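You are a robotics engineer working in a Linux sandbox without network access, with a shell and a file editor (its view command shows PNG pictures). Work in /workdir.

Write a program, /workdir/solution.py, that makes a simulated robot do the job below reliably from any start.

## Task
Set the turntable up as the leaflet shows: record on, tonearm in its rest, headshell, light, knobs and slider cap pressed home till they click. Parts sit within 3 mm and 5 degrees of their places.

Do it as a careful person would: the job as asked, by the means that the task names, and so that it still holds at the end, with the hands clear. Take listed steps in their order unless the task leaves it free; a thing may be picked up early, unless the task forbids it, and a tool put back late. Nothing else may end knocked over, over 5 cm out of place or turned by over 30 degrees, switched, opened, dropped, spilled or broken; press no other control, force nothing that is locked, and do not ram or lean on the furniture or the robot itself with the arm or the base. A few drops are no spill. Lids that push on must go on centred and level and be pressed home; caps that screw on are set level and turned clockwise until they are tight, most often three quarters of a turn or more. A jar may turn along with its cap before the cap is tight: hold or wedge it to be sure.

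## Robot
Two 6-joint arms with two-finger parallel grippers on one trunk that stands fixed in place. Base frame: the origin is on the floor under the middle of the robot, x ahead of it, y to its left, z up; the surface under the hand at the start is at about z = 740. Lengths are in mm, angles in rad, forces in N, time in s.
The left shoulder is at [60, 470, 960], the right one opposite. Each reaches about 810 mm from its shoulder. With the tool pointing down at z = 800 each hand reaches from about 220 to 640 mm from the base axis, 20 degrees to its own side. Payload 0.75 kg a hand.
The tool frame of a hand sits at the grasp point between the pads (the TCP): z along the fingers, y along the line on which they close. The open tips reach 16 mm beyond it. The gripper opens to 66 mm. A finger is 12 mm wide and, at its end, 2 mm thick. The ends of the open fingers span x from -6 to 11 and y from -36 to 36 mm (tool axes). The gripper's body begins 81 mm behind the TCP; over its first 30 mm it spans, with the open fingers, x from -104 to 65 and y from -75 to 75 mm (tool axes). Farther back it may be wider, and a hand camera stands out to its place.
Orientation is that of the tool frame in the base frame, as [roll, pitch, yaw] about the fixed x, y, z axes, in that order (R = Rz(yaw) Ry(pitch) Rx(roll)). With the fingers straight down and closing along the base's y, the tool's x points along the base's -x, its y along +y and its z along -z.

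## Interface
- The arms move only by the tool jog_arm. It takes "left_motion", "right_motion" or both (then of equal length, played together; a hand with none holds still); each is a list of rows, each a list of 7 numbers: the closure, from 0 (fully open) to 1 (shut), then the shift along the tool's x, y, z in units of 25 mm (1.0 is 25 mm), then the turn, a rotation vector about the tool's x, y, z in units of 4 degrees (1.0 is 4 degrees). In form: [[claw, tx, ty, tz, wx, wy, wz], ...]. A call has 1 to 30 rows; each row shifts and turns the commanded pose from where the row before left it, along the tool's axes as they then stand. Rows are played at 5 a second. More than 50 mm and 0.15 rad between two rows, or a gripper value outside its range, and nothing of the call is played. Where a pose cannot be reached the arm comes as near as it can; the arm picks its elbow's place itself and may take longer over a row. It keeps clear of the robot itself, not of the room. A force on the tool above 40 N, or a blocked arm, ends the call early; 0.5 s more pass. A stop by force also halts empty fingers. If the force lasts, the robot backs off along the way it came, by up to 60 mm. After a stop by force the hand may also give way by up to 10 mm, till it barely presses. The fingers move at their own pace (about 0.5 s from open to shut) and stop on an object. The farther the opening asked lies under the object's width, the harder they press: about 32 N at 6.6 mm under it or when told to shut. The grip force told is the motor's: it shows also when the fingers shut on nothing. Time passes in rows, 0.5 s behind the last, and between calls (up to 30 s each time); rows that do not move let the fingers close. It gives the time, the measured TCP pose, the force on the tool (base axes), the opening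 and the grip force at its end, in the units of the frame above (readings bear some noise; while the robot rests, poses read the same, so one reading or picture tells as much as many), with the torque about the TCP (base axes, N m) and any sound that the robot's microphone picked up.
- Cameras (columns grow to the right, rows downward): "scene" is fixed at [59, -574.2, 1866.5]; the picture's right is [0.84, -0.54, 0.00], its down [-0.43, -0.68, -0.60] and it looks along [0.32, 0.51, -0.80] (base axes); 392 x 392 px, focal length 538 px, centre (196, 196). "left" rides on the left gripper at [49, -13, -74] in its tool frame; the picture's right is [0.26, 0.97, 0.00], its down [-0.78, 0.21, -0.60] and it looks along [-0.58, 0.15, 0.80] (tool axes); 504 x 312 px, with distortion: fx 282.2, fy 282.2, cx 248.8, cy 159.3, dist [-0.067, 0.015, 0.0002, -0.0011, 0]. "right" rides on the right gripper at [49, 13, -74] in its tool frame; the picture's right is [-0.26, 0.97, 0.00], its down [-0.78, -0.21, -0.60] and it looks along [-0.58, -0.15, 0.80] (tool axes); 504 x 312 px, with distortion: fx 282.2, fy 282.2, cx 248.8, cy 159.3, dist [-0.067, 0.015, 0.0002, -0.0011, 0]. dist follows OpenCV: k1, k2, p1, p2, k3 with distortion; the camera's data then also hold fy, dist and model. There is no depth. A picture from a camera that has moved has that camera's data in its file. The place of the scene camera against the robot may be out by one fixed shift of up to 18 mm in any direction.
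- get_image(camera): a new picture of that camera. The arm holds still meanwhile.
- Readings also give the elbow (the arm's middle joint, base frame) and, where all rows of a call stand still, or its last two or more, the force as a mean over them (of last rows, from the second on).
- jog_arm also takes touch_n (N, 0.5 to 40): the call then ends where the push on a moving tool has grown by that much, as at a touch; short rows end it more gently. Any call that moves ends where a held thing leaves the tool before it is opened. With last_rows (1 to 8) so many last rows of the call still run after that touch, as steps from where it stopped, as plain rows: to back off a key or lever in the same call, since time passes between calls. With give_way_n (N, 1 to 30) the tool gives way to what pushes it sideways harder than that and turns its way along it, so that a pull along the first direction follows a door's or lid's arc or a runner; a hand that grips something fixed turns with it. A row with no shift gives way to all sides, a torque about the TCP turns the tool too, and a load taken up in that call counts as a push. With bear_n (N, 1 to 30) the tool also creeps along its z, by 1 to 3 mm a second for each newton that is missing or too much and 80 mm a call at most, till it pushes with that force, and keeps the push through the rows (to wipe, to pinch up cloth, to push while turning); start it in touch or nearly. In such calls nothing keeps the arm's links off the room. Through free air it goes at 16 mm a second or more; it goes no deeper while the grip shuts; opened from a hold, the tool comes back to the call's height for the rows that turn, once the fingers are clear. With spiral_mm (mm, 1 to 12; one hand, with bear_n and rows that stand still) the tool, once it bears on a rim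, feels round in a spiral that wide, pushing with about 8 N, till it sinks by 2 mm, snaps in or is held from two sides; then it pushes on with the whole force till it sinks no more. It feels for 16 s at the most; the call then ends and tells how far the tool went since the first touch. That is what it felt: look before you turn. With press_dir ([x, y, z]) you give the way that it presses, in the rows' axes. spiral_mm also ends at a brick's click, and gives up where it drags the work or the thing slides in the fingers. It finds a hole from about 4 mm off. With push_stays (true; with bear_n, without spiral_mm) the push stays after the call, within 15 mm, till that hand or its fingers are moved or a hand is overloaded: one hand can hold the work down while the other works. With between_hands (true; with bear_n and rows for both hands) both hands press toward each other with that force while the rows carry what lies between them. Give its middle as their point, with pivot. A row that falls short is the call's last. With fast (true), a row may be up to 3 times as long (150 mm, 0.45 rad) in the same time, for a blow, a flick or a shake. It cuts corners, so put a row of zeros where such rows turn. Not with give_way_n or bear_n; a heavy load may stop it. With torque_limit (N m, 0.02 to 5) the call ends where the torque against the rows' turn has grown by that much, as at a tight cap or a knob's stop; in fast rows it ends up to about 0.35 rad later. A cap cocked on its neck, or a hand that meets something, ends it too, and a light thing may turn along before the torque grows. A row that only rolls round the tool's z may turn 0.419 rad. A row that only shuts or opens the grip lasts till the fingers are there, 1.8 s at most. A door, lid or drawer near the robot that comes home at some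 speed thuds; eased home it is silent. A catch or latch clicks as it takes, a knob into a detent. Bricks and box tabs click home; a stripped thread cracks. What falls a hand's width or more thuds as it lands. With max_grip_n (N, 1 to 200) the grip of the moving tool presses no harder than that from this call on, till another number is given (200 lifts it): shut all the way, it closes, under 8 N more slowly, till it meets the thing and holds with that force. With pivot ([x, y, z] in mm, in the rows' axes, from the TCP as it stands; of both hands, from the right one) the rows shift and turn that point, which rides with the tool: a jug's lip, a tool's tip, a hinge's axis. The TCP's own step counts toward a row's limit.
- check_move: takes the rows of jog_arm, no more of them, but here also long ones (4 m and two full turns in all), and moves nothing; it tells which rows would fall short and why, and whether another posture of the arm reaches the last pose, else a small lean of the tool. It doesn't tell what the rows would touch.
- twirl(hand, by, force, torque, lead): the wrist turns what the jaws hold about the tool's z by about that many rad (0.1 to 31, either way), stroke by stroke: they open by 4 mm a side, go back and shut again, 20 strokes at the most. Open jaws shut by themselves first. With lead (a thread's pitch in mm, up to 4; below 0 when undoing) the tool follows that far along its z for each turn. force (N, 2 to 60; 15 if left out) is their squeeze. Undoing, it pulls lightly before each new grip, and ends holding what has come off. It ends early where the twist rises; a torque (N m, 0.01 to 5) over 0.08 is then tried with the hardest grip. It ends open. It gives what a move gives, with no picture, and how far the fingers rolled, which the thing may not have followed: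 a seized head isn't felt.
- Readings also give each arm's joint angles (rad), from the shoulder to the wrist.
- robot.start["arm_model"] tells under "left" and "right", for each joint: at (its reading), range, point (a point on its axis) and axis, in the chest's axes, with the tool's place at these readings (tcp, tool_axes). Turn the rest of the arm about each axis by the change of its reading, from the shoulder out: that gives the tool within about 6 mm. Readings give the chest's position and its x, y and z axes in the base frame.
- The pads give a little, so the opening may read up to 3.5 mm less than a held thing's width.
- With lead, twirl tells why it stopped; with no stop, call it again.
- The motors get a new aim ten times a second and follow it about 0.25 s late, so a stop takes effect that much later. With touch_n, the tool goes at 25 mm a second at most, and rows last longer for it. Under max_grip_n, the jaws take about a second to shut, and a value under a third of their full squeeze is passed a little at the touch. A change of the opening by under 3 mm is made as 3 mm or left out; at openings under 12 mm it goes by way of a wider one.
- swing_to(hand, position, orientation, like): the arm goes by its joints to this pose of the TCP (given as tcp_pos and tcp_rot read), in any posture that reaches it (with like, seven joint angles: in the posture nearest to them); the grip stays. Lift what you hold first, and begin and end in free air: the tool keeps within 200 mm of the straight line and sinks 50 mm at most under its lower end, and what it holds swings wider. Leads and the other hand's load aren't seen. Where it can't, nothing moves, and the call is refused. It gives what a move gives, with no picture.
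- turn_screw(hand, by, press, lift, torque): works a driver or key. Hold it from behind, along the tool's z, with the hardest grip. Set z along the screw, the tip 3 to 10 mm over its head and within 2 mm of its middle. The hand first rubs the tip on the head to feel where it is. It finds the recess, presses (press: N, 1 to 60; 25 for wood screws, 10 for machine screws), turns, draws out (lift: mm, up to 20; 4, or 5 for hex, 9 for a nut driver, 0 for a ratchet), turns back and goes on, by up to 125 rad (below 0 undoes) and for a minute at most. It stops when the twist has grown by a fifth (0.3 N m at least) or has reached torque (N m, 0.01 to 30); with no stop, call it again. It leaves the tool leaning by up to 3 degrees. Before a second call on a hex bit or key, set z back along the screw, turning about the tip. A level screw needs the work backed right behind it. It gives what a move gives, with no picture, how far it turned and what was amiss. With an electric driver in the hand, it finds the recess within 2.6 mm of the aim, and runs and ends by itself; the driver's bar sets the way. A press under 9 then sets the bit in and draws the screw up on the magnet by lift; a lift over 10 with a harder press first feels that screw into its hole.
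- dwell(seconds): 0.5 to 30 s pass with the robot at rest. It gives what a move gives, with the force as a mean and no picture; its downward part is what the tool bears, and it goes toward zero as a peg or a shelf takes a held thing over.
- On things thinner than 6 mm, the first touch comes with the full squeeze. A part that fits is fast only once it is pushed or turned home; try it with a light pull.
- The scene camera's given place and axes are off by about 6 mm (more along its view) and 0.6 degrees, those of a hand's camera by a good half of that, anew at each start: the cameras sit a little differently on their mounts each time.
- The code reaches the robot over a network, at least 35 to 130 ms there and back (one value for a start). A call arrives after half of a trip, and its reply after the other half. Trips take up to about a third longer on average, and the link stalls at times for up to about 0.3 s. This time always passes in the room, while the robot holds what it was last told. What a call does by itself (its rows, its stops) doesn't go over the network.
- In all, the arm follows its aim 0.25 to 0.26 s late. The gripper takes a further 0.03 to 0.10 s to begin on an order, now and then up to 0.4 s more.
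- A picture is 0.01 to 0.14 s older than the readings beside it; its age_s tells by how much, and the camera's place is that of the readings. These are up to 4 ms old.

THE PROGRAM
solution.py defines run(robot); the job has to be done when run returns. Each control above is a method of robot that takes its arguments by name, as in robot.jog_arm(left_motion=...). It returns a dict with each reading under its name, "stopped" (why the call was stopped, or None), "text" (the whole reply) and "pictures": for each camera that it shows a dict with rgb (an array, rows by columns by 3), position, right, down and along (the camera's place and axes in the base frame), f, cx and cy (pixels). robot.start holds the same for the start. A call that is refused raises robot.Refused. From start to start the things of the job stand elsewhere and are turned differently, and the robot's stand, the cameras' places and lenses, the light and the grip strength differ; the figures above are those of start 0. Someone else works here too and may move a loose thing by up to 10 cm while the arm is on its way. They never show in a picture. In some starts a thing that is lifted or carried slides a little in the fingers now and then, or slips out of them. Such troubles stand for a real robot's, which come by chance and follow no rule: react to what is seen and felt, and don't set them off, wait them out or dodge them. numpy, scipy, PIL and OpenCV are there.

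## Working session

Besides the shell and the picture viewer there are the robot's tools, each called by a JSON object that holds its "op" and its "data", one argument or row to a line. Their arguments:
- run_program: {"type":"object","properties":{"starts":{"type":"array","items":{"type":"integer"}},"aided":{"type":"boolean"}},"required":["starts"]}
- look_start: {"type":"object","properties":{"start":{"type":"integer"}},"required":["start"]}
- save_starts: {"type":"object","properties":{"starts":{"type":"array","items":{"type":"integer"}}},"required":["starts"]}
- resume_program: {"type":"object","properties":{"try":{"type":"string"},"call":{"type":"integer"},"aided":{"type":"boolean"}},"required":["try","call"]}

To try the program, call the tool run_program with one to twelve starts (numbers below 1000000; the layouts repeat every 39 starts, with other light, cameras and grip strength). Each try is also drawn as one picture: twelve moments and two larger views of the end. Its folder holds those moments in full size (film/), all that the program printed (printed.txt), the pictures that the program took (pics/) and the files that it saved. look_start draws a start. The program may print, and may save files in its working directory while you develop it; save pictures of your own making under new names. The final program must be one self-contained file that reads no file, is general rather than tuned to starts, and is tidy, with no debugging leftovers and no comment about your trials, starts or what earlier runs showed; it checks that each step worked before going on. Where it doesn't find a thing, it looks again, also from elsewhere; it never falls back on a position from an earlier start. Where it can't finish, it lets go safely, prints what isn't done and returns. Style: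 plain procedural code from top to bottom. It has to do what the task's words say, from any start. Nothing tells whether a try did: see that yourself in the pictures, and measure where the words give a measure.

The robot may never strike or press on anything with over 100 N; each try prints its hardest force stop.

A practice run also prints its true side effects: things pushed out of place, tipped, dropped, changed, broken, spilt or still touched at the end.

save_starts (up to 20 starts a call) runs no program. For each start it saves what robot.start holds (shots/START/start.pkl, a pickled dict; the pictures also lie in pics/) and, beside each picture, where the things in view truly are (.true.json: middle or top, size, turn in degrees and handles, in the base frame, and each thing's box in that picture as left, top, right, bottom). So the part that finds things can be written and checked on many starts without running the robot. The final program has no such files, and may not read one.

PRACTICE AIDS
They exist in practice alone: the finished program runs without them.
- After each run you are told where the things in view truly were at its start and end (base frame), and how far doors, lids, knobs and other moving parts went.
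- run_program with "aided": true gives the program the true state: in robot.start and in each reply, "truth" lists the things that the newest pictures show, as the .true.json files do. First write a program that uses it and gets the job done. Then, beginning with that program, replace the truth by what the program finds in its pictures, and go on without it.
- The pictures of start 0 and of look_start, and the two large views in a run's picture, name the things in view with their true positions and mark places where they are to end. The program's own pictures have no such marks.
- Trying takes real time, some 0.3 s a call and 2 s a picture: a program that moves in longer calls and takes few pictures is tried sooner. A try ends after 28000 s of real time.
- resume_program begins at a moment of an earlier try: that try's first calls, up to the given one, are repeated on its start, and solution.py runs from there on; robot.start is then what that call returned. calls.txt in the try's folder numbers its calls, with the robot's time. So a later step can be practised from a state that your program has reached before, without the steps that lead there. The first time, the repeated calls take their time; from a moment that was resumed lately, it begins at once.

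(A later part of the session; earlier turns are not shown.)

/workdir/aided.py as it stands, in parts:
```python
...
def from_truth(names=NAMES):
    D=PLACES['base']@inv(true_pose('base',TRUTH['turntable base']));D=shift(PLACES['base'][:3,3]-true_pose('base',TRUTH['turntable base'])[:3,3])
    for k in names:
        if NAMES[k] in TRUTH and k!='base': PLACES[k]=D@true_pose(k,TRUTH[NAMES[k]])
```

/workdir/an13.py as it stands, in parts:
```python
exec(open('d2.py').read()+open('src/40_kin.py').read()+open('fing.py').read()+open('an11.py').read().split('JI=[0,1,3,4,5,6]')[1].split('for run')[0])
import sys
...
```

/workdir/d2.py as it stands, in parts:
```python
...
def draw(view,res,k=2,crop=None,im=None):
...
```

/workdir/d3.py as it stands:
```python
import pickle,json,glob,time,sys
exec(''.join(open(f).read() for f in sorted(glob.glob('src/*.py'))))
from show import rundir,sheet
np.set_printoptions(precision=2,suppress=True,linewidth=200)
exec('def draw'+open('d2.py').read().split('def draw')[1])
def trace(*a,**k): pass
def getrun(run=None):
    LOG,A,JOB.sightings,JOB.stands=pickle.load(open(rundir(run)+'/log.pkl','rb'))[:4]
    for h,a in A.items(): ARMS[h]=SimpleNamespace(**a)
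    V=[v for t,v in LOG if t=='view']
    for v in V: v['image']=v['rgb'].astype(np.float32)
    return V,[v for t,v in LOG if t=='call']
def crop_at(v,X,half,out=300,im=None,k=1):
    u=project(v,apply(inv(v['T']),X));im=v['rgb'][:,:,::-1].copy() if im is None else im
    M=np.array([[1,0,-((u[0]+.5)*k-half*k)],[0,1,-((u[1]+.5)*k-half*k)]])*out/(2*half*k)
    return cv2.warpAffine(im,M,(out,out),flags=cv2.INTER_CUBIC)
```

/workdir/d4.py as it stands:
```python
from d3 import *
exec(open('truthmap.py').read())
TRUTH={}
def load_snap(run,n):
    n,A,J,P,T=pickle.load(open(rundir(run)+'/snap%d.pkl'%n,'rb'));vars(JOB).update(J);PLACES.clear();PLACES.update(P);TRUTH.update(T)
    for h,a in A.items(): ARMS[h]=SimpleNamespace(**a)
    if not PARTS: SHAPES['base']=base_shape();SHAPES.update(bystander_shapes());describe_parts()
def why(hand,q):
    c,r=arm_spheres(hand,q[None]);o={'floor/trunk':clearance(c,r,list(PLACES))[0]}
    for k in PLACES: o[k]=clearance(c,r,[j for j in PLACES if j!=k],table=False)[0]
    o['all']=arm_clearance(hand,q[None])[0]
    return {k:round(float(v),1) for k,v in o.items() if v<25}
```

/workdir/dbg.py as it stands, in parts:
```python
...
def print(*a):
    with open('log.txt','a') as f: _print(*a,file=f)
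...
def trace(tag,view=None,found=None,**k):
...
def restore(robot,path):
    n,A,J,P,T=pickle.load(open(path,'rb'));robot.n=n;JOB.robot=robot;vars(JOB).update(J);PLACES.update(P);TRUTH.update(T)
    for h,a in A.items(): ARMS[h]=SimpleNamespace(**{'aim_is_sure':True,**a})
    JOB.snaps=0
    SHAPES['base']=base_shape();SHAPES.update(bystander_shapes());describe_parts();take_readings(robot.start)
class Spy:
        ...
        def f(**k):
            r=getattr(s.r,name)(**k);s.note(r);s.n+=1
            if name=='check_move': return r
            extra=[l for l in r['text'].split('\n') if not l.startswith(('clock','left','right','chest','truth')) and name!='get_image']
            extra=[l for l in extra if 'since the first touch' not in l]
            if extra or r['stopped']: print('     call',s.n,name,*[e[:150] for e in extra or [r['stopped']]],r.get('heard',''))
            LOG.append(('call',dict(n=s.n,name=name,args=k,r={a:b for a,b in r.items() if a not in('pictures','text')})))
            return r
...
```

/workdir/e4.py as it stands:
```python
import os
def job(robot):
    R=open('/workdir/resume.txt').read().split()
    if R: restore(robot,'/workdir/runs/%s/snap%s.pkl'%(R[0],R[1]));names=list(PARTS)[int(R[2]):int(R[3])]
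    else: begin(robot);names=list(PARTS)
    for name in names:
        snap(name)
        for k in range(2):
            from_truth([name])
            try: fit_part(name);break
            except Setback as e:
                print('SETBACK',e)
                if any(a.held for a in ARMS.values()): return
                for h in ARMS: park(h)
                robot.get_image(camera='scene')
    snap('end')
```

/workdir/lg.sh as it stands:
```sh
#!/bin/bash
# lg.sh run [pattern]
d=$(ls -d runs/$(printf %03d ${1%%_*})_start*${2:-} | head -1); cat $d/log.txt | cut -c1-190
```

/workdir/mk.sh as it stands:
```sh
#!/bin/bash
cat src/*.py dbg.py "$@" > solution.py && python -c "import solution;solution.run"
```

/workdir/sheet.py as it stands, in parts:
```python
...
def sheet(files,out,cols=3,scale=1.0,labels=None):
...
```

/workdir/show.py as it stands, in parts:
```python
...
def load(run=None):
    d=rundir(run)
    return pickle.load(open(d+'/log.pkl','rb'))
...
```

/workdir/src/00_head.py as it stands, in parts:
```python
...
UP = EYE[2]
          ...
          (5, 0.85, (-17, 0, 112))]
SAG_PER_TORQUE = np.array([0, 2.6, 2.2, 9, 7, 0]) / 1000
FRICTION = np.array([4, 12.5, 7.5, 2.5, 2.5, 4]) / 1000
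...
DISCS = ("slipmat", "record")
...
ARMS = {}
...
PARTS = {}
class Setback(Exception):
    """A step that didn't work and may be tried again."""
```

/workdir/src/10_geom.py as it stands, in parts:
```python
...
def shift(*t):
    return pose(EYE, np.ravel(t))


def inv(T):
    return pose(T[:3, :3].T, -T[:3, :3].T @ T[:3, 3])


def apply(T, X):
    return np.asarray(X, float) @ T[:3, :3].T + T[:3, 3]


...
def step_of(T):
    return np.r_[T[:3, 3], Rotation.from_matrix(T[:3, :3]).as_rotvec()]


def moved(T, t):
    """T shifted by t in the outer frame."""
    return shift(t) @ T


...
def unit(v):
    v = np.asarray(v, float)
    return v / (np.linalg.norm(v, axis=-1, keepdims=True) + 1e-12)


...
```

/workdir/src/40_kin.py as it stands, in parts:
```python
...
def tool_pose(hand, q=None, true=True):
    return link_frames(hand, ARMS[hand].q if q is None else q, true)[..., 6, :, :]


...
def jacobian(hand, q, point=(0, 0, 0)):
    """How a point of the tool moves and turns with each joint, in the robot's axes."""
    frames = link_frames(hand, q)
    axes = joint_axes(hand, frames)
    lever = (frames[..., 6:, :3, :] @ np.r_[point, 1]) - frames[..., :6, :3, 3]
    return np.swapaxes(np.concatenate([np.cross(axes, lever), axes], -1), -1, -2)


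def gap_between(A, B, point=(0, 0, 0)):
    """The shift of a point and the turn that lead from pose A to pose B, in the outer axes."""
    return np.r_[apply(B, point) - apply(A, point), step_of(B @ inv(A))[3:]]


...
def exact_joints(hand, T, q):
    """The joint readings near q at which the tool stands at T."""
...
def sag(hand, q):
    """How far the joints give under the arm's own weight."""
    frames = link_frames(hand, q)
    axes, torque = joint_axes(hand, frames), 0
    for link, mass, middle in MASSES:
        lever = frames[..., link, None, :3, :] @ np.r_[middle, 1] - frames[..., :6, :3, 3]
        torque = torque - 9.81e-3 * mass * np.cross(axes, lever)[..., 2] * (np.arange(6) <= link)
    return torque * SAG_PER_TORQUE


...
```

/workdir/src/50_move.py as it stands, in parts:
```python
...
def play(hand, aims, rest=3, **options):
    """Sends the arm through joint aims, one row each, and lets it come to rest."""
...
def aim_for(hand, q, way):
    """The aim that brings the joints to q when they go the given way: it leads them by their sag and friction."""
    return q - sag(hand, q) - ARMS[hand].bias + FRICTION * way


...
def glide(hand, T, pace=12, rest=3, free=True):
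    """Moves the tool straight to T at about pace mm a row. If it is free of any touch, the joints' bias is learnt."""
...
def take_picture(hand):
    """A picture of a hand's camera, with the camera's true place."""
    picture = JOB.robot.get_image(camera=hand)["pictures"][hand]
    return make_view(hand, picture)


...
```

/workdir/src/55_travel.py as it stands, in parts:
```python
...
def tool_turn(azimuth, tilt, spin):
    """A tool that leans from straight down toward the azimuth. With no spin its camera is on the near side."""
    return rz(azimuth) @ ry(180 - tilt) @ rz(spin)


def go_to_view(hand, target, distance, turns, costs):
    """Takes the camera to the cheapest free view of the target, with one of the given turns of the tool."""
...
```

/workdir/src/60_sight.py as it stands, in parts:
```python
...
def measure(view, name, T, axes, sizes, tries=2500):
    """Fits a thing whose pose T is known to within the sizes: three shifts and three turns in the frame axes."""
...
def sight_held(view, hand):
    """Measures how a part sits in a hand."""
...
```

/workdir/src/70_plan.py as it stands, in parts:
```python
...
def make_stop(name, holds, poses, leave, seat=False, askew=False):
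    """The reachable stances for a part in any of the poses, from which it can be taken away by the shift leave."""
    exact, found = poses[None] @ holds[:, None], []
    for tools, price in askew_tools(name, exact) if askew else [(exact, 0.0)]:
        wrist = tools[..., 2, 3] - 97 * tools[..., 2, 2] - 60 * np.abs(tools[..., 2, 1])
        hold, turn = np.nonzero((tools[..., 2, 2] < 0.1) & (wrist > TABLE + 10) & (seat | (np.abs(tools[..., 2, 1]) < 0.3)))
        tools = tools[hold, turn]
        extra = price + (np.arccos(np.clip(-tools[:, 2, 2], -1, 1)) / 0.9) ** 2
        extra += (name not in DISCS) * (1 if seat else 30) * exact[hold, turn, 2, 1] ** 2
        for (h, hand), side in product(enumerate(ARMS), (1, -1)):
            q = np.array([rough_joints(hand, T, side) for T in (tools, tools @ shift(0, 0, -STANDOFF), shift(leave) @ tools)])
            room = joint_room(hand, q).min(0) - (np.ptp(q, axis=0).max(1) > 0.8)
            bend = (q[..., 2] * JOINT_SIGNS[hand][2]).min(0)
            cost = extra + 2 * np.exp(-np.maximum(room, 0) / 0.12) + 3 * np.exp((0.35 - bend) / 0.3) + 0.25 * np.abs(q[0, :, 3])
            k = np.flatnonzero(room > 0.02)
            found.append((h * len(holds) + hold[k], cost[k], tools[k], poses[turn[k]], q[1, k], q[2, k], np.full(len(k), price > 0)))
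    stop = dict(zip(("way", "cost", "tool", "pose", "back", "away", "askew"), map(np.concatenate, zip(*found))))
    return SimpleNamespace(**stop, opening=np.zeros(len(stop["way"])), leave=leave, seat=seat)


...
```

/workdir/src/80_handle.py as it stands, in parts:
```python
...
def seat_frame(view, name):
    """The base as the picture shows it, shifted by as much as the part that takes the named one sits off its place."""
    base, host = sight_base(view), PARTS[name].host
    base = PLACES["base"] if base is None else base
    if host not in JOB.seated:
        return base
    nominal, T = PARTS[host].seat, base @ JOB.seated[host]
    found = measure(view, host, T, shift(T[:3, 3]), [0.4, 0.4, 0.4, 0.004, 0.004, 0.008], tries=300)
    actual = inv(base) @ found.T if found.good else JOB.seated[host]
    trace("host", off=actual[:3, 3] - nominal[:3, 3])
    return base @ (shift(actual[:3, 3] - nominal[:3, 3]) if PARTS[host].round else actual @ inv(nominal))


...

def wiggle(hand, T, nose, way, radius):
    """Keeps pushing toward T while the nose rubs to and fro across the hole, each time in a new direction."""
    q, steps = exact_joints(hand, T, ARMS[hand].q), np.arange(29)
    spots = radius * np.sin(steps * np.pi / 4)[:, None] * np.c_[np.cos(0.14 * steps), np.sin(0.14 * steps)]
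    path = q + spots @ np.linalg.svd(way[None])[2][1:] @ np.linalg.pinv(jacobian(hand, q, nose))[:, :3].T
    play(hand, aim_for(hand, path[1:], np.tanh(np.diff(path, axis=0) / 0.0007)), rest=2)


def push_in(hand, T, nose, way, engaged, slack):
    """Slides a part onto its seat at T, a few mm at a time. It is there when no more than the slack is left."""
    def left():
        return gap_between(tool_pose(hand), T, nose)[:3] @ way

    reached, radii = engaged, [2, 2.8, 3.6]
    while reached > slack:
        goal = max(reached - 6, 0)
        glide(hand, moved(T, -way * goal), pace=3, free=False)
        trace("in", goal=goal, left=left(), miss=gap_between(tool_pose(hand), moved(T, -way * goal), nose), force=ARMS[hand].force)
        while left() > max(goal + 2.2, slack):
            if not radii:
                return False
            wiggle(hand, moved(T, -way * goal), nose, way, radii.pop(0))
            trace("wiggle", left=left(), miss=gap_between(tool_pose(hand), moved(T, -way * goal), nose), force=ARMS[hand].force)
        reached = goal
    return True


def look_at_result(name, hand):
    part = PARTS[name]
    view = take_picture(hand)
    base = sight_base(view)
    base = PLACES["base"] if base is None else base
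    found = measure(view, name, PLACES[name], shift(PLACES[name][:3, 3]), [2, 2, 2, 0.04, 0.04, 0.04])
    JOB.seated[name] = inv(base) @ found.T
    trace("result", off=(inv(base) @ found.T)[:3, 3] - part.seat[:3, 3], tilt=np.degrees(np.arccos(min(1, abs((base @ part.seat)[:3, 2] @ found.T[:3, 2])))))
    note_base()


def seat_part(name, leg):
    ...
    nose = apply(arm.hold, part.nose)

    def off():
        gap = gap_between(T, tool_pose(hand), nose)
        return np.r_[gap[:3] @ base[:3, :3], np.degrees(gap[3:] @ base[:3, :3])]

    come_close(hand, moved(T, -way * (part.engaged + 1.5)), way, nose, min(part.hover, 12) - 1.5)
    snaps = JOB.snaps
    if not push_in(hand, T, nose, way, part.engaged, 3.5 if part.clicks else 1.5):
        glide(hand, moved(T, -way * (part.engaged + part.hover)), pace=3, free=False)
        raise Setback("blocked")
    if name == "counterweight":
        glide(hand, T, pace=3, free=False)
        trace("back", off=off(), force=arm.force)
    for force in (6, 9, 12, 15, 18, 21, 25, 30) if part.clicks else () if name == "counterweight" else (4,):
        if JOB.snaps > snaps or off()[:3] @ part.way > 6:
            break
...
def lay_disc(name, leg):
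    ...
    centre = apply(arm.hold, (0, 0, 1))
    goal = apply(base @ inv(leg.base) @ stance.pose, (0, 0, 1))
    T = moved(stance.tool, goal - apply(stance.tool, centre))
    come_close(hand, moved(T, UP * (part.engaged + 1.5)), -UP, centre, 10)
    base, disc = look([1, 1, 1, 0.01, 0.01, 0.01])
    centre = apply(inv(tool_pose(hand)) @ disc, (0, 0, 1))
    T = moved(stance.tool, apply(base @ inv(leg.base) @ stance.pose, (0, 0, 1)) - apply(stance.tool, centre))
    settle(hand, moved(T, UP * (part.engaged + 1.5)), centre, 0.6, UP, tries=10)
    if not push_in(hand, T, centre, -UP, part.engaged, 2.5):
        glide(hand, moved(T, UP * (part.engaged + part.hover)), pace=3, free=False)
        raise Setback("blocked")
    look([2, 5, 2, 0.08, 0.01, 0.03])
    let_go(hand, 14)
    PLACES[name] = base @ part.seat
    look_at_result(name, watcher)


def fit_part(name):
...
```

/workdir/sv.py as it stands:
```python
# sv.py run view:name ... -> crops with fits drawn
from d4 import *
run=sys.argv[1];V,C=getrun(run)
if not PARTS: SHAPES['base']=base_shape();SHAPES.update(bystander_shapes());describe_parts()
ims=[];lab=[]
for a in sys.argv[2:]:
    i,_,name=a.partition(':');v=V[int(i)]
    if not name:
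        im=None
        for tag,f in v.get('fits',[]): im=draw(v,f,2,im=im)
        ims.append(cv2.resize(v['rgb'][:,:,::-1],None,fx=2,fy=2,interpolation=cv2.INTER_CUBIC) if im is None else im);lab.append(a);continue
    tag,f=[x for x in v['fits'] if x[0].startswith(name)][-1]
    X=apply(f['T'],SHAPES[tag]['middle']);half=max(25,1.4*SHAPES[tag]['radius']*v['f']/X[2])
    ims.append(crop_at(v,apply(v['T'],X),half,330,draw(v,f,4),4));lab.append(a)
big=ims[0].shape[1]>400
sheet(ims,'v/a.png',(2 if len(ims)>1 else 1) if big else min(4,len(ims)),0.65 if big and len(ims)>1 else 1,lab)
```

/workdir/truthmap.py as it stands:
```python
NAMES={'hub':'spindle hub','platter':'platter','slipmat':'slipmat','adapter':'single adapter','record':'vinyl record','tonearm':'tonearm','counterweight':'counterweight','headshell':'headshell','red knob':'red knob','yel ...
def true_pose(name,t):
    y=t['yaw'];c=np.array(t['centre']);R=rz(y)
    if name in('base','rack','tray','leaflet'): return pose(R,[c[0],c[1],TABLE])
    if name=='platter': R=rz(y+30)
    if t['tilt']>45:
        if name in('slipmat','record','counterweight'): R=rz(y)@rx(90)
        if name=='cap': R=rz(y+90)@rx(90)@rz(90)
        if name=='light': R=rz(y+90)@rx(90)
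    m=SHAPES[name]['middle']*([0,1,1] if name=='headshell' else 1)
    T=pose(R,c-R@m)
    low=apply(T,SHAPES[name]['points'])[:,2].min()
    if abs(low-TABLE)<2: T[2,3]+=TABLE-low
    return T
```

```bash
cd /workdir && cat > t2.py <<'E'
from d4 import *
load_snap(16,46)
LOG=pickle.load(open('runs/023_start34/log.pkl','rb'))[0]
C={v['n']:v for t,v in LOG if t=='call'};P=[v for t,v in LOG if t=='play'][1:]
for p in P[27:54:2]+P[54:81:3]:
    r=C[p['n']]['r'];f=np.array(r.get('right_mean force',r['right_ft_force']));J=jacobian('right',p['q1'])
    tau=J[:3].T@f/1000+J[3:].T@np.array(r['right_torque']);print(np.round((p['a1']-p['q1']+sag('right',p['q1']))*1e3,1),f,tau)
# regression over all runs with play logs
X=[];Y=[]
for d in ('023_start34','024_start34','025_start34'):
    LOG=pickle.load(open('runs/%s/log.pkl'%d,'rb'))[0]
    C={v['n']:v for t,v in LOG if t=='call'}
    for p in [v for t,v in LOG if t=='play' and not v['o']]:
        h=p['hand'];r=C[p['n']]['r'];f=np.array(r.get(h+'_mean force',r[h+'_ft_force']));J=jacobian(h,p['q1'])
        if d[2]!='3' or p['n']%5==0: Y.append(J[:3].T@f/1000+J[3:].T@np.array(r[h+'_torque']));X.append((p['a1']-p['q1']+sag(h,p['q1']))*1e3)
X=np.array(X);Y=np.array(Y)
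for j in range(6): print(j,np.corrcoef(X[:,j],Y[:,j])[0,1],X[:,j].std(),Y[:,j].std(),np.polyfit(X[:,j],Y[:,j],1)[0]**-1)
E
python t2.py
```

```text
[-4.9 20.9 -7.   1.2  9.7  1.3] [0.54 0.9  2.65] [ 0.14 -1.33 -1.02  0.04 -0.16 -0.03]
[-5.3 19.5 -8.6  2.6  9.9  1. ] [-0.34 -0.02  1.88] [ 0.13 -0.9  -0.45  0.06  0.05 -0.01]
[-4.2 17.4 -9.   1.   2.9  1.1] [-3.15 -3.5   0.84] [ 0.05 -0.09  1.14 -0.07  0.87 -0.09]
[-4.3 18.6 -8.4  1.4  2.6 -0.5] [-2.94 -3.3   1.  ] [ 0.04 -0.18  1.01 -0.08  0.82 -0.09]
[-3.9 20.2 -8.6  1.1  5.7 -0.6] [-0.67 -0.03  1.96] [ 0.3  -0.89 -0.37  0.01  0.13 -0.07]
[-3.6 22.  -9.7  1.1  9.9 -0.6] [0.95 1.97 1.97] [ 0.37 -1.12 -1.17  0.08 -0.4  -0.04]
[-2.8 21.9 -9.9 -1.   3.6  5. ] [-1.79 -1.83  1.3 ] [ 0.   -0.54  0.3  -0.01  0.39  0.02]
[ -2.7  21.8 -10.4  -1.    3.7   5. ] [-2.4  -1.75  1.36] [ 0.24 -0.47  0.47  0.08  0.53  0.04]
[ -2.4  16.5 -10.3   0.7   0.4   2.9] [-4.2  -4.21  0.52] [ 0.16  0.34  1.78  0.02  1.28 -0.06]
[-2.  10.4 -9.7  1.   6.   1.4] [-1.22 -0.87 -0.16] [0.13 0.33 0.62 0.05 0.42 0.02]
[-2.   5.6 -8.7  1.  -1.2  1.2] [-3.89 -4.18 -1.02] [-0.04  0.92  1.98 -0.05  1.07  0.03]
[-1.5 -0.3 -6.7 -1.   4.   1.3] [ 1.74  2.96 -1.01] [ 0.33  0.26 -0.69  0.15 -0.61  0.05]
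[-1.2 -4.9 -6.6  4.4  5.7  1.6] [ 6.06  6.59 -1.57] [ 0.06  0.16 -2.17  0.03 -1.64 -0.02]
[-1.3 -9.  -7.5  4.7 -1.8  1.6] [ 1.79  1.76 -2.94] [-0.01  1.21  0.04  0.04 -0.51 -0.03]
[-1.5 -5.4 -4.3 -1.3  9.7  3.3] [ 5.55  7.11 -1.62] [ 0.37 -0.03 -2.38  0.11 -1.82  0.02]
[-1.  -4.3 -2.6 -1.6  9.4  3.4] [ 4.64  5.76 -1.46] [ 0.22 -0.01 -1.97  0.11 -1.54  0.05]
[-0.5 -3.1 -1.2 -1.4  2.1  5.1] [ 3.57  4.8  -0.68] [ 0.24 -0.05 -1.53  0.14 -1.05  0.1 ]
[-0.3 -2.3 -0.2 -1.6  5.6  5.2] [ 5.18  6.06 -0.66] [ 0.17 -0.26 -2.19  0.09 -1.47  0.01]
[ 0.  -1.6 -1.9 -1.1  5.7  5.2] [ 5.06  6.25 -1.  ] [ 0.25 -0.19 -2.2   0.15 -1.56  0.04]
[  0.6  -0.  -11.7  -0.8  10.3   5.2] [ 4.48  5.34 -1.41] [ 0.16  0.14 -1.72  0.12 -1.3   0.03]
[  0.7   0.8 -16.7  -1.    4.    5.4] [-2.4  -2.27 -2.51] [0.08 1.49 1.72 0.03 0.64 0.02]
[  0.7   1.5 -15.3   3.1   3.8   1.3] [-2.91 -2.38 -2.51] [0.19 1.5  1.82 0.02 0.7  0.05]
[  1.3   2.  -10.5   1.    3.6   3.2] [-1.54 -1.1  -2.27] [0.13 1.22 1.17 0.06 0.33 0.06]
0 -0.4377246548306212 4.334419293340097 0.2647713434400718 -37.398908974422845
1 -0.14641476392212907 14.999123732564795 2.174733247821573 -47.10586922733801
2 -0.49934134988275 8.086439074963183 1.4841015843573224 -10.911794016180616
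3 -0.18903358447373667 3.1083562440692583 0.11341285297919008 -144.9871595691762
4 -0.22359545232097736 7.569252379410853 0.9098579792234859 -37.2062938468472
5 -0.13081293843551445 3.843701390444131 0.0473897917800807 -620.0320498546995
```

```bash
cd /workdir && python - <<'E'
s=open('src/80_handle.py').read()
a=s.index('def wiggle(');b=s.index('def look_at_result')
s=s[:a]+'''def wiggle(hand, T, nose, way, radius):
    """Bears lightly on a rim at T while the nose twists and rubs across the hole, each time in a new direction."""
    q, steps = exact_joints(hand, T, ARMS[hand].q), np.arange(29)
    J = jacobian(hand, q, nose)
    lean = COMPLIANCE * (way @ J[:3])
    spots = radius * np.sin(steps * np.pi / 4)[:, None] * np.c_[np.cos(0.14 * steps), np.sin(0.14 * steps)]
    moves = np.c_[spots @ np.linalg.svd(way[None])[2][1:], np.outer(0.012 * radius * np.sin(steps * np.pi / 7), way)]
    path = q + moves @ np.linalg.pinv(J).T
    aims = aim_for(hand, path[1:], np.tanh(np.diff(path, axis=0) / 0.0007))
    play(hand, aims + lean * 4 / (way @ J[:3] @ lean), rest=2)


def push_in(hand, T, nose, way, slack):
    """Slides a part onto its seat at T, a few mm at a time. It is there when no more than the slack is left."""
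    def left():
        return gap_between(tool_pose(hand), T, nose)[:3] @ way

    radii = [1.6, 2.2, 2.2, 3, 3]
    while left() > slack:
        goal = max(left() - 6, 0)
        glide(hand, moved(T, -way * goal), pace=3, free=False)
        trace("in", goal=goal, left=left(), miss=gap_between(tool_pose(hand), moved(T, -way * goal), nose), force=ARMS[hand].force)
        if left() > max(goal + 2.5, slack):
            if not radii:
                return False
            wiggle(hand, moved(T, -way * left()), nose, way, radii.pop(0))
            trace("wiggle", left=left(), miss=gap_between(tool_pose(hand), moved(T, -way * goal), nose), force=ARMS[hand].force)
    return True


'''+s[b:]
s=s.replace("push_in(hand, T, nose, way, part.engaged, 3.5 if part.clicks else 1.5)","push_in(hand, T, nose, way, 4.5 if part.clicks else 2.5)").replace("push_in(hand, T, centre, -UP, part.engaged, 2.5)","push_in(hand, T, centre, -UP, 3.5)")
open('src/80_handle.py','w').write(s)
s=open('src/00_head.py').read()
s=s.replace("SAG_PER_TORQUE = np.array([0, 2.6, 2.2, 9, 7, 0]) / 1000","COMPLIANCE = np.array([2.6, 2.6, 2.2, 9, 7, 10]) / 1000")
open('src/00_head.py','w').write(s)
s=open('src/40_kin.py').read()
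s=s.replace("torque * SAG_PER_TORQUE","torque * COMPLIANCE * [0, 1, 1, 1, 1, 0]")
open('src/40_kin.py','w').write(s)
E
./mk.sh aided.py e4.py
```

```text
(no output)
```

{"op": "resume_program", "data": {
  "try": "016_start34",
  "call": 46,
  "aided": true
}}

```text
start 34: the program ran to its end; ended at 249 s after 116 calls; force stops 0; side effects: sd head is still touched; picture: runs/026_start34/film.png
truly, at the start (base frame, mm): turntable base middle [409.0, 17.0, 780.0], turned -96.0 degrees; spindle hub middle [217.0, 132.0, 761.0], turned -94.0 degrees; platter middle [287.0, 290.0, 747.0], turned -83.0 degrees; slipmat middle [503.0, 296.0, 832.0], turned -94.0 degrees; single adapter middle [203.0, -48.0, 748.0], turned -88.0 degrees; vinyl record middle [561.0, 292.0, 835.0], turned -94.0 degrees; tonearm middle [429.0, -189.0, 753.0], turned -94.0 degrees; counterweight middle [371.0, -258.0, 770.0], turned -91.0 degrees; headshell middle [271.0, -198.0, 749.0], turned -97.0 degrees; target light middle [378.0, -329.0, 747.0], turned 121.0 degrees; yellow knob middle [252.0, -258.0, 749.0], turned 51.0 degrees; blue knob middle [238.0, 51.0, 749.0], turned 85.0 degrees; slider cap middle [565.0, -265.0, 747.0], turned -84.0 degrees; record rack middle [533.0, 294.0, 760.0], turned -94.0 degrees; parts block middle [396.0, -257.0, 750.0], turned -91.0 degrees; leaflet middle [712.0, -54.0, 873.0], turned -97.0 degrees
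truly, at the end (base frame, mm): turntable base middle [409.0, 17.0, 780.0], turned -96.0 degrees; spindle hub middle [217.0, 132.0, 761.0], turned -94.0 degrees; platter middle [287.0, 290.0, 747.0], turned -83.0 degrees; slipmat middle [503.0, 296.0, 832.0], turned -94.0 degrees; single adapter middle [203.0, -48.0, 748.0], turned -88.0 degrees; vinyl record middle [561.0, 292.0, 835.0], turned -94.0 degrees; tonearm middle [428.0, -43.0, 811.0], turned -96.0 degrees; counterweight middle [481.0, -49.0, 815.0], turned 84.0 degrees; headshell middle [319.0, -32.0, 809.0], turned -96.0 degrees; target light middle [378.0, -329.0, 747.0], turned 121.0 degrees; yellow knob middle [252.0, -258.0, 749.0], turned 51.0 degrees; blue knob middle [238.0, 51.0, 749.0], turned 85.0 degrees; slider cap middle [565.0, -265.0, 747.0], turned -84.0 degrees; parts block middle [396.0, -257.0, 750.0], turned -91.0 degrees; leaflet middle [712.0, -54.0, 873.0], turned -97.0 degrees; record rack middle [533.0, 294.0, 760.0], turned -94.0 degrees
```

```bash
cd /workdir && ./lg.sh 26 | grep -v -E "glide|settled|lifted|support|shut|hold ch"
```

```text
SNAP 46 tonearm
  46   54 PLAN tonearm 1.8 R15/15(cam above)
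  58   71 PLAN tonearm 0.4 R17/17(cam above)
  76   93 close miss [0.2 1.0 0.7 0.0 -0.1 -0.1]
  77   94 in goal 9.8 left 12.2 miss [-1.0 -0.0 -2.4 -0.2 0.3 -0.0] force [-3.2 -4.1 2.2]
  78   96 in goal 6.2 left 8.8 miss [-1.0 -0.3 -2.7 -0.3 0.2 0.1] force [-3.9 -4.3 1.8]
  79  103 wiggle left 8.0 miss [-0.2 0.4 -1.8 0.2 0.1 0.1] force [-4.0 -5.5 -0.2]
  80  105 in goal 2.0 left 3.1 miss [-0.3 0.0 -1.1 -0.0 0.1 0.1] force [0.6 1.5 2.0]
  81  106 in goal 0 left 0.7 miss [-0.1 0.2 -0.7 0.1 0.0 0.1] force [-0.9 -0.9 2.0]
  82  108 pressed n 4 off [-0.4 0.9 -0.6 0.2 0.0 0.1] force [-1.3 -0.7 7.0]
  86  113 result off [0.7 0.5 -0.7] tilt 1.9
SNAP 86 counterweight
  86  113 PLAN counterweight 0.8 R7/21(cam above)
 105  138 PLAN counterweight 0.6 R21/21(cam above)
 111  146 host off [0.2 0.2 -0.8]
 114  150 close miss [0.4 0.3 0.3 0.1 -0.3 0.1]
 115  152 in goal 24.2 left 27.8 miss [-3.4 2.1 -1.2 -0.3 0.3 0.3] force [11.8 9.3 -4.0]
 116  159 wiggle left 23.2 miss [0.9 -1.2 -0.6 0.3 -0.4 -0.1] force [-8.1 -8.3 0.1]
 117  160 in goal 17.2 left 17.5 miss [-0.2 0.6 -0.0 0.1 -0.0 0.3] force [9.4 8.5 -4.0]
 118  162 in goal 11.5 left 12.1 miss [-0.5 0.9 -0.2 0.1 -0.3 0.2] force [9.2 8.4 -3.6]
 119  164 in goal 6.1 left 6.3 miss [-0.1 0.9 -0.2 0.2 -0.3 -0.1] force [9.3 8.4 -3.6]
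 120  166 in goal 0.3 left -1.2 miss [1.6 0.6 -0.5 0.2 -0.2 -0.1] force [8.7 8.4 -3.9]
 121  167 back off [-0.3 0.1 1.1 0.2 0.1 -0.0] force [-0.0 0.4 -0.5]
 125  172 result off [0.0 -0.1 -1.7] tilt 2.0
SNAP 125 headshell
 125  172 PLAN headshell 0.5 R0/0(cam above)
 139  190 PLAN headshell 0.2 R1/1(cam above)
 146  197 host off [0.7 0.5 -0.7]
 150  203 close miss [-1.2 0.0 -0.2 0.3 0.2 -0.3]
 151  205 in goal 4.3 left 10.0 miss [5.5 -2.0 0.9 0.0 -0.4 -0.3] force [-6.4 -7.8 1.4]
 152  211 wiggle left 9.9 miss [5.5 -0.8 1.0 -0.1 0.3 -0.0] force [3.1 9.8 -2.4]
 153  213 in goal 3.9 left 9.9 miss [5.8 -2.4 0.5 -0.2 -0.5 -0.5] force [-6.5 -8.3 0.8]
 154  220 wiggle left 10.0 miss [5.9 -1.1 1.4 0.2 -0.2 0.0] force [3.2 8.8 -2.9]
 155  222 in goal 4.0 left 9.8 miss [5.6 -2.2 1.4 -0.1 -0.2 -0.5] force [-6.4 -7.7 0.2]
 156  228 wiggle left 10.0 miss [5.9 -1.3 1.6 -0.0 0.0 0.1] force [3.8 9.5 -3.0]
 157  230 in goal 4.0 left 9.8 miss [5.5 -3.1 2.5 -0.0 -0.4 -0.4] force [-6.6 -9.1 1.1]
 158  237 wiggle left 9.8 miss [5.7 -2.0 1.5 -0.1 -0.1 -0.1] force [3.8 10.0 -2.7]
 159  238 in goal 3.8 left 9.9 miss [5.8 -2.3 0.0 -0.0 -0.4 -0.6] force [-7.1 -8.6 0.8]
 160  245 wiggle left 9.8 miss [5.9 -1.2 1.0 0.3 0.1 -0.0] force [2.6 8.2 -2.9]
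 161  247 in goal 3.8 left 9.8 miss [5.7 -2.8 0.7 0.3 -0.3 -0.5] force [-7.3 -9.3 0.8]
SETBACK blocked
```

```bash
cd /workdir && ./lg.sh 26 | grep -E "support" | tail -14; python sv.py 26 4 9 12 13
```

```text
  91  120 counterweight v5 support 0.99 count 89 surprise 1.8
 105  138 counterweight v6 support 0.86 count 124 surprise 1.2
 109  144 base v7 support 0.88 count 119 surprise 0.6
 111  146 base v8 support 0.86 count 64 surprise 0.6
 111  146 tonearm v8 support 0.82 count 171 surprise 2.0
 111  146 counterweight v8 support 0.91 count 122 surprise 0.5
 125  172 base v9 support 0.86 count 252 surprise 0.6
 125  172 counterweight v9 support 0.93 count 72 surprise 1.7
 130  178 headshell v10 support 0.94 count 137 surprise 1.7
 139  190 headshell v11 support 0.89 count 101 surprise 0.8
 144  195 base v12 support 0.93 count 148 surprise 0.6
 146  197 base v13 support 0.87 count 175 surprise 1.0
 146  197 tonearm v13 support 0.00 count 0 surprise 0.0
 146  197 headshell v13 support 0.83 count 101 surprise 0.5
```

View /workdir/v/a.png

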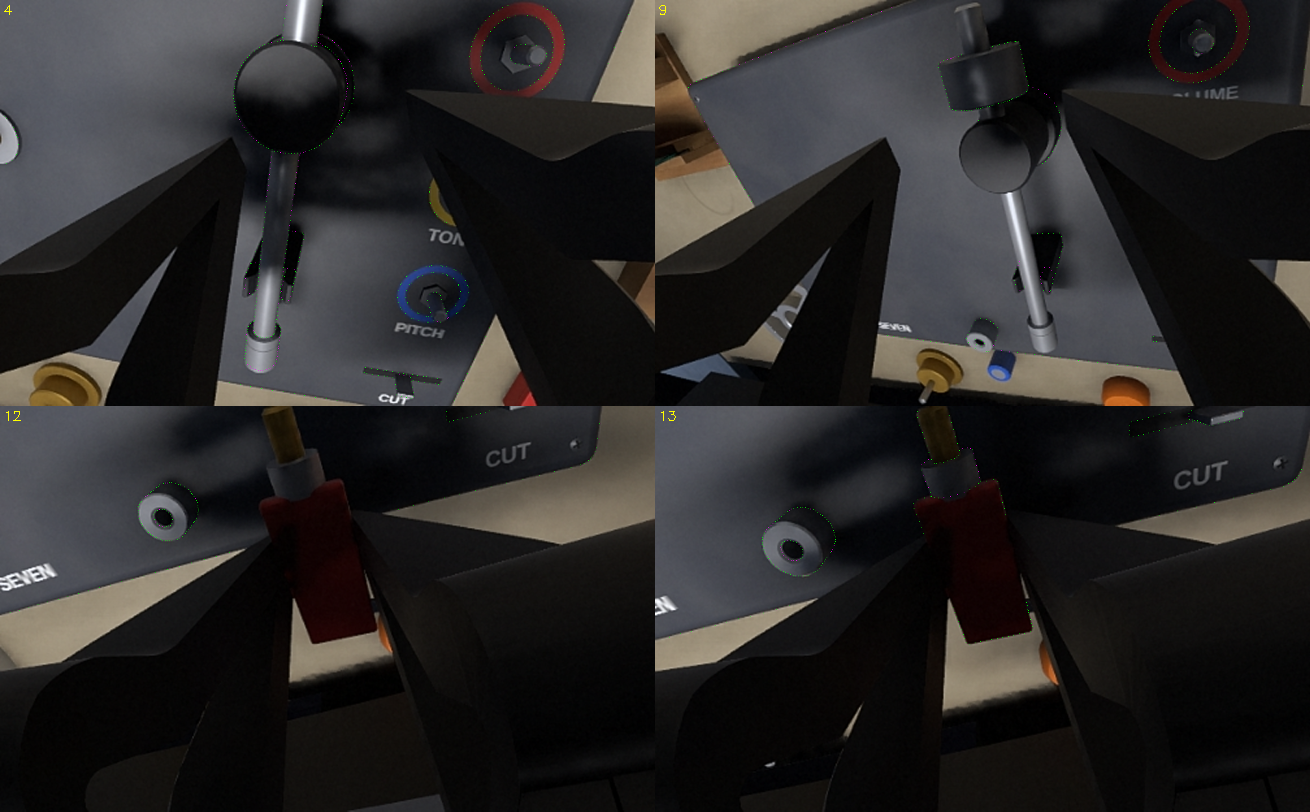

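```bash
cd /workdir && python - <<'E'
s=open('src/70_plan.py').read()
s=s.replace("""        extra += (name not in DISCS) * (1 if seat else 30) * exact[hold, turn, 2, 1] ** 2
""","""        extra += (name not in DISCS) * (1 if seat else 30) * exact[hold, turn, 2, 1] ** 2
        extra += 12 * (seat and PARTS[name].host == "tonearm") * (tools[:, :3, 0] @ unit(leave) < 0.3)
""")
open('src/70_plan.py','w').write(s)
s=open('src/80_handle.py').read()
s=s.replace("""    found = measure(view, host, T, shift(T[:3, 3]), [0.4, 0.4, 0.4, 0.004, 0.004, 0.008], tries=300)
""","""    tilt = 0.004 if PARTS[host].round else 0.025
    found = measure(view, host, T, T @ shift(0, 0, 8), [0.3, 0.3, 0.4, tilt, tilt, 0.012], tries=600)
""").replace("""    trace("host", off=actual[:3, 3] - nominal[:3, 3])""","""    trace("host", change=step_of(inv(nominal) @ actual))""")
open('src/80_handle.py','w').write(s)
E
echo "026_start34 125 7 13" > resume.txt; ./mk.sh aided.py e4.py
```

```text
(no output)
```

{"op": "resume_program", "data": {
  "try": "026_start34",
  "call": 125,
  "aided": true
}}

```text
start 34: the program ran to its end; ended at 254 s after 40 calls; force stops 0; side effects: sd head is still touched; picture: runs/027_start34/film.png
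truly, at the start (base frame, mm): turntable base middle [409.0, 17.0, 780.0], turned -96.0 degrees; spindle hub middle [217.0, 132.0, 761.0], turned -94.0 degrees; platter middle [287.0, 290.0, 747.0], turned -83.0 degrees; slipmat middle [503.0, 296.0, 832.0], turned -94.0 degrees; single adapter middle [203.0, -48.0, 748.0], turned -88.0 degrees; vinyl record middle [561.0, 292.0, 835.0], turned -94.0 degrees; tonearm middle [429.0, -189.0, 753.0], turned -94.0 degrees; counterweight middle [371.0, -258.0, 770.0], turned -91.0 degrees; headshell middle [271.0, -198.0, 749.0], turned -97.0 degrees; target light middle [378.0, -329.0, 747.0], turned 121.0 degrees; yellow knob middle [252.0, -258.0, 749.0], turned 51.0 degrees; blue knob middle [238.0, 51.0, 749.0], turned 85.0 degrees; slider cap middle [565.0, -265.0, 747.0], turned -84.0 degrees; record rack middle [533.0, 294.0, 760.0], turned -94.0 degrees; parts block middle [396.0, -257.0, 750.0], turned -91.0 degrees; leaflet middle [712.0, -54.0, 873.0], turned -97.0 degrees
truly, at the end (base frame, mm): turntable base middle [409.0, 17.0, 780.0], turned -96.0 degrees; spindle hub middle [217.0, 132.0, 761.0], turned -94.0 degrees; platter middle [287.0, 290.0, 747.0], turned -83.0 degrees; slipmat middle [503.0, 296.0, 832.0], turned -94.0 degrees; vinyl record middle [561.0, 292.0, 835.0], turned -94.0 degrees; tonearm middle [428.0, -43.0, 812.0], turned -96.0 degrees; counterweight middle [485.0, -50.0, 815.0], turned 84.0 degrees; headshell middle [318.0, -31.0, 809.0], turned -96.0 degrees; target light middle [378.0, -329.0, 747.0], turned 121.0 degrees; yellow knob middle [252.0, -258.0, 749.0], turned 51.0 degrees; blue knob middle [238.0, 51.0, 749.0], turned 85.0 degrees; slider cap middle [565.0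, -265.0, 747.0], turned -84.0 degrees; parts block middle [396.0, -257.0, 750.0], turned -91.0 degrees; leaflet middle [712.0, -54.0, 873.0], turned -97.0 degrees; record rack middle [533.0, 294.0, 760.0], turned -94.0 degrees
```

```bash
cd /workdir && ./lg.sh 27 | grep -v -E "glide|settled|lifted|base v|shut|hold ch"
```

```text
SNAP 125 headshell
 125  172 PLAN headshell 0.5 R0/0(cam above)
 130  179 headshell v0 support 0.95 count 131 surprise 1.6
 138  190 headshell v1 support 0.92 count 115 surprise 0.9
 138  190 PLAN headshell 0.2 R1/1(cam below)
 144  197 tonearm v3 support 0.71 count 157 surprise 1.6
 144  197 host change [0.1 0.5 -0.8 0.7 -0.2 -0.4]
 144  197 headshell v3 support 0.87 count 116 surprise 0.4
 153  208 close miss [-1.5 0.3 -0.1 0.1 -0.2 -0.2]
 154  210 in goal 4.0 left 9.6 miss [5.5 -1.2 0.2 0.1 -0.3 -0.5] force [-8.1 -9.4 3.9]
 155  217 wiggle left 9.8 miss [5.8 -0.3 1.2 0.3 0.2 -0.2] force [3.1 7.6 -2.6]
 156  218 in goal 3.8 left 9.8 miss [5.8 -1.6 2.5 0.3 -0.3 -0.4] force [-6.0 -8.3 0.9]
 157  225 wiggle left 9.7 miss [5.8 -1.0 1.0 -0.0 -0.0 -0.1] force [4.4 9.8 -2.7]
 158  227 in goal 3.7 left 9.8 miss [5.9 -1.2 0.6 -0.0 -0.3 -0.5] force [-6.0 -7.6 0.4]
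 159  233 wiggle left 10.0 miss [6.2 -0.6 1.4 -0.1 0.2 -0.3] force [4.0 9.1 -2.9]
 160  235 in goal 4.0 left 9.8 miss [5.7 -1.1 1.4 0.2 -0.3 -0.6] force [-6.1 -7.6 1.0]
 161  242 wiggle left 9.7 miss [5.7 -0.8 2.8 0.2 0.3 -0.3] force [4.0 9.1 -2.5]
 162  244 in goal 3.7 left 9.7 miss [5.8 -1.1 2.5 0.3 -0.2 -0.5] force [-6.5 -8.5 1.1]
 163  250 wiggle left 9.6 miss [5.9 0.0 2.4 -0.0 0.4 -0.5] force [4.0 9.2 -3.0]
 164  252 in goal 3.6 left 9.7 miss [5.9 -1.3 2.8 0.4 -0.3 -0.4] force [-6.2 -8.4 0.7]
SETBACK blocked
```

```bash
cd /workdir && cat > e6.py <<'E'
def job(robot):
    restore(robot,'/workdir/runs/026_start34/snap125.pkl')
    global push_in
    def push_in(hand,T,nose,way,slack):
        v=take_picture(hand);sight_held(v,hand);seat_frame(v,'headshell')
        tg=apply(T,nose)-way*10
        C=list(product(range(-100,-30,10),range(50,90,10),(0,180)))
        print(go_to_view('left',tg,150,[tool_turn(*c) for c in C],[abs(c[0]+90)/20+abs(c[1]-60)/10+c[2]/100 for c in C]))
        def look():
            for h in ARMS:
                v=take_picture(h);seat_frame(v,'headshell');measure(v,'headshell',tool_pose(hand)@ARMS[hand].hold,tool_pose(hand),[2,2,2,.02,.02,.02])
        look();glide(hand,moved(T,-way*5),pace=3,free=False);look();raise Setback('x')
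    from_truth(['headshell']);fit_part('headshell')
E
./mk.sh aided.py e6.py
```

```text
(no output)
```

{"op": "resume_program", "data": {
  "try": "026_start34",
  "call": 125,
  "aided": true
}}

```text
start 34: the program crashed; ended at 208 s after 31 calls; force stops 0; side effects: sd head is still touched; picture: runs/028_start34/film.png
truly, at the start (base frame, mm): turntable base middle [409.0, 17.0, 780.0], turned -96.0 degrees; spindle hub middle [217.0, 132.0, 761.0], turned -94.0 degrees; platter middle [287.0, 290.0, 747.0], turned -83.0 degrees; slipmat middle [503.0, 296.0, 832.0], turned -94.0 degrees; single adapter middle [203.0, -48.0, 748.0], turned -88.0 degrees; vinyl record middle [561.0, 292.0, 835.0], turned -94.0 degrees; tonearm middle [429.0, -189.0, 753.0], turned -94.0 degrees; counterweight middle [371.0, -258.0, 770.0], turned -91.0 degrees; headshell middle [271.0, -198.0, 749.0], turned -97.0 degrees; target light middle [378.0, -329.0, 747.0], turned 121.0 degrees; yellow knob middle [252.0, -258.0, 749.0], turned 51.0 degrees; blue knob middle [238.0, 51.0, 749.0], turned 85.0 degrees; slider cap middle [565.0, -265.0, 747.0], turned -84.0 degrees; record rack middle [533.0, 294.0, 760.0], turned -94.0 degrees; parts block middle [396.0, -257.0, 750.0], turned -91.0 degrees; leaflet middle [712.0, -54.0, 873.0], turned -97.0 degrees
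truly, at the end (base frame, mm): turntable base middle [409.0, 17.0, 780.0], turned -96.0 degrees; spindle hub middle [217.0, 132.0, 761.0], turned -94.0 degrees; platter middle [287.0, 290.0, 747.0], turned -83.0 degrees; slipmat middle [503.0, 296.0, 832.0], turned -94.0 degrees; vinyl record middle [561.0, 292.0, 835.0], turned -94.0 degrees; tonearm middle [428.0, -44.0, 811.0], turned -96.0 degrees; counterweight middle [479.0, -49.0, 816.0], turned 84.0 degrees; headshell middle [326.0, -30.0, 815.0], turned -96.0 degrees; target light middle [378.0, -329.0, 747.0], turned 121.0 degrees; yellow knob middle [252.0, -258.0, 749.0], turned 51.0 degrees; blue knob middle [238.0, 51.0, 749.0], turned 85.0 degrees; slider cap middle [565.0, -265.0, 747.0], turned -84.0 degrees; parts block middle [396.0, -257.0, 750.0], turned -91.0 degrees; leaflet middle [712.0, -54.0, 873.0], turned -97.0 degrees; record rack middle [533.0, 294.0, 760.0], turned -94.0 degrees
Traceback (most recent call last):
  File "solution.py", line 1496, in run
    try: job(robot)
         ~~~^^^^^^^
  File "solution.py", line 1544, in job
    from_truth(['headshell']);fit_part('headshell')
                              ~~~~~~~~^^^^^^^^^^^^^
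  File "solution.py", line 1426, in fit_part
    return (lay_disc if name in DISCS else seat_part)(name, legs[0])
           ~~~~~~~~~~~~~~~~~~~~~~~~~~~~~~~~~~~~~~~~~~^^^^^^^^^^^^^^^
  File "solution.py", line 1356, in seat_part
    if not push_in(hand, T, nose, way, 4.5 if part.clicks else 2.5):
           ~~~~~~~^^^^^^^^^^^^^^^^^^^^^^^^^^^^^^^^^^^^^^^^^^^^^^^^^
  File "solution.py", line 1543, in push_in
    look();glide(hand,moved(T,-way*5),pace=3,free=False);look();raise Setback('x')
                                                                ^^^^^^^^^^^^^^^^^^
<run_path>.Setback: x
```

```bash
cd /workdir && ./lg.sh 28 | tail -26 | grep -v "base v"; python sv.py 28 5:heads 6:heads 7:heads 8:heads
```

```text
 146  199 host change [0.2 0.1 -0.9 -1.3 0.3 -1.1]
 146  199 headshell v3 support 0.88 count 117 surprise 0.4
 146  199 hold change [0.1 0.1 -0.2 0.4 0.4 0.0]
 150  205 close miss [-0.5 -0.0 0.0 0.1 -0.0 -0.2]
 151  205 headshell v4 support 0.85 count 119 surprise 0.2
 151  205 hold change [-0.1 -0.0 0.2 0.1 -0.3 0.0]
 151  205 tonearm v4 support 0.73 count 164 surprise 1.7
 151  205 host change [0.1 0.5 -0.9 1.3 -0.1 -0.4]
False
 152  205 tonearm v5 support 0.00 count 0 surprise 0.0
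 152  205 host change [0.7 0.5 -0.7 0.7 -1.8 -0.2]
 152  205 headshell v5 support 0.00 count 0 surprise 0.0
 153  205 tonearm v6 support 0.74 count 164 surprise 1.6
 153  205 host change [0.2 0.5 -0.9 1.3 -0.3 -0.4]
 153  205 headshell v6 support 0.88 count 116 surprise 0.1
 155  208 tonearm v7 support 0.00 count 0 surprise 0.0
 155  208 host change [0.7 0.5 -0.7 0.7 -1.8 -0.2]
 155  208 headshell v7 support 0.00 count 0 surprise 0.0
 156  208 tonearm v8 support 0.73 count 158 surprise 1.2
 156  208 host change [0.3 0.6 -0.7 1.3 -0.7 -0.4]
 156  208 headshell v8 support 0.84 count 109 surprise 0.2
```

View /workdir/v/a.png

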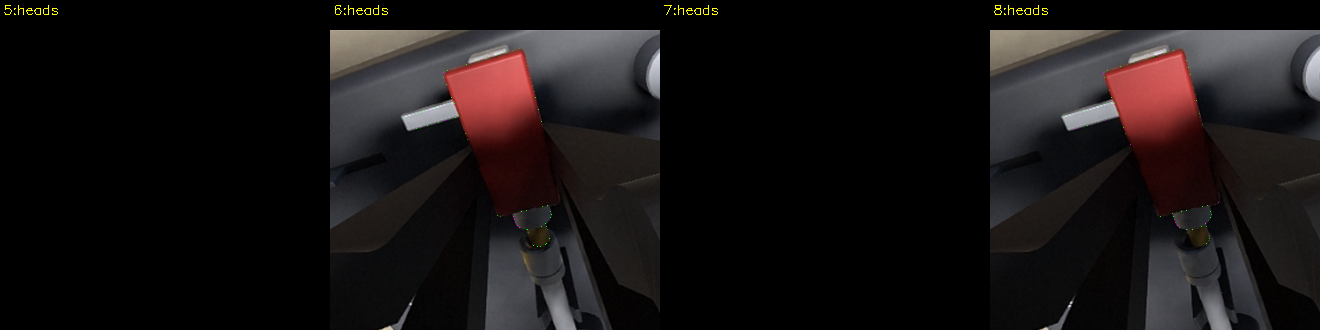

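```bash
cd /workdir && cat > t2.py <<'E'
from d4 import *
load_snap(26,125);V,C=getrun(28);ims=[]
for i in (3,4,8):
    v=V[i];f=[f for t,f in v['fits'] if t=='tonearm'][0];X=apply(v['T']@f['T'],(0,-78,19.5))
    v2=dict(v,rgb=(255*(v['rgb']/255.)**0.6).astype(np.uint8))
    im=draw(v2,f,8)
    ims.append(crop_at(v,X,48,430,im,8))
sheet(ims,'v/a.png',3,1)
E
python t2.py
```

```text
(no output)
```

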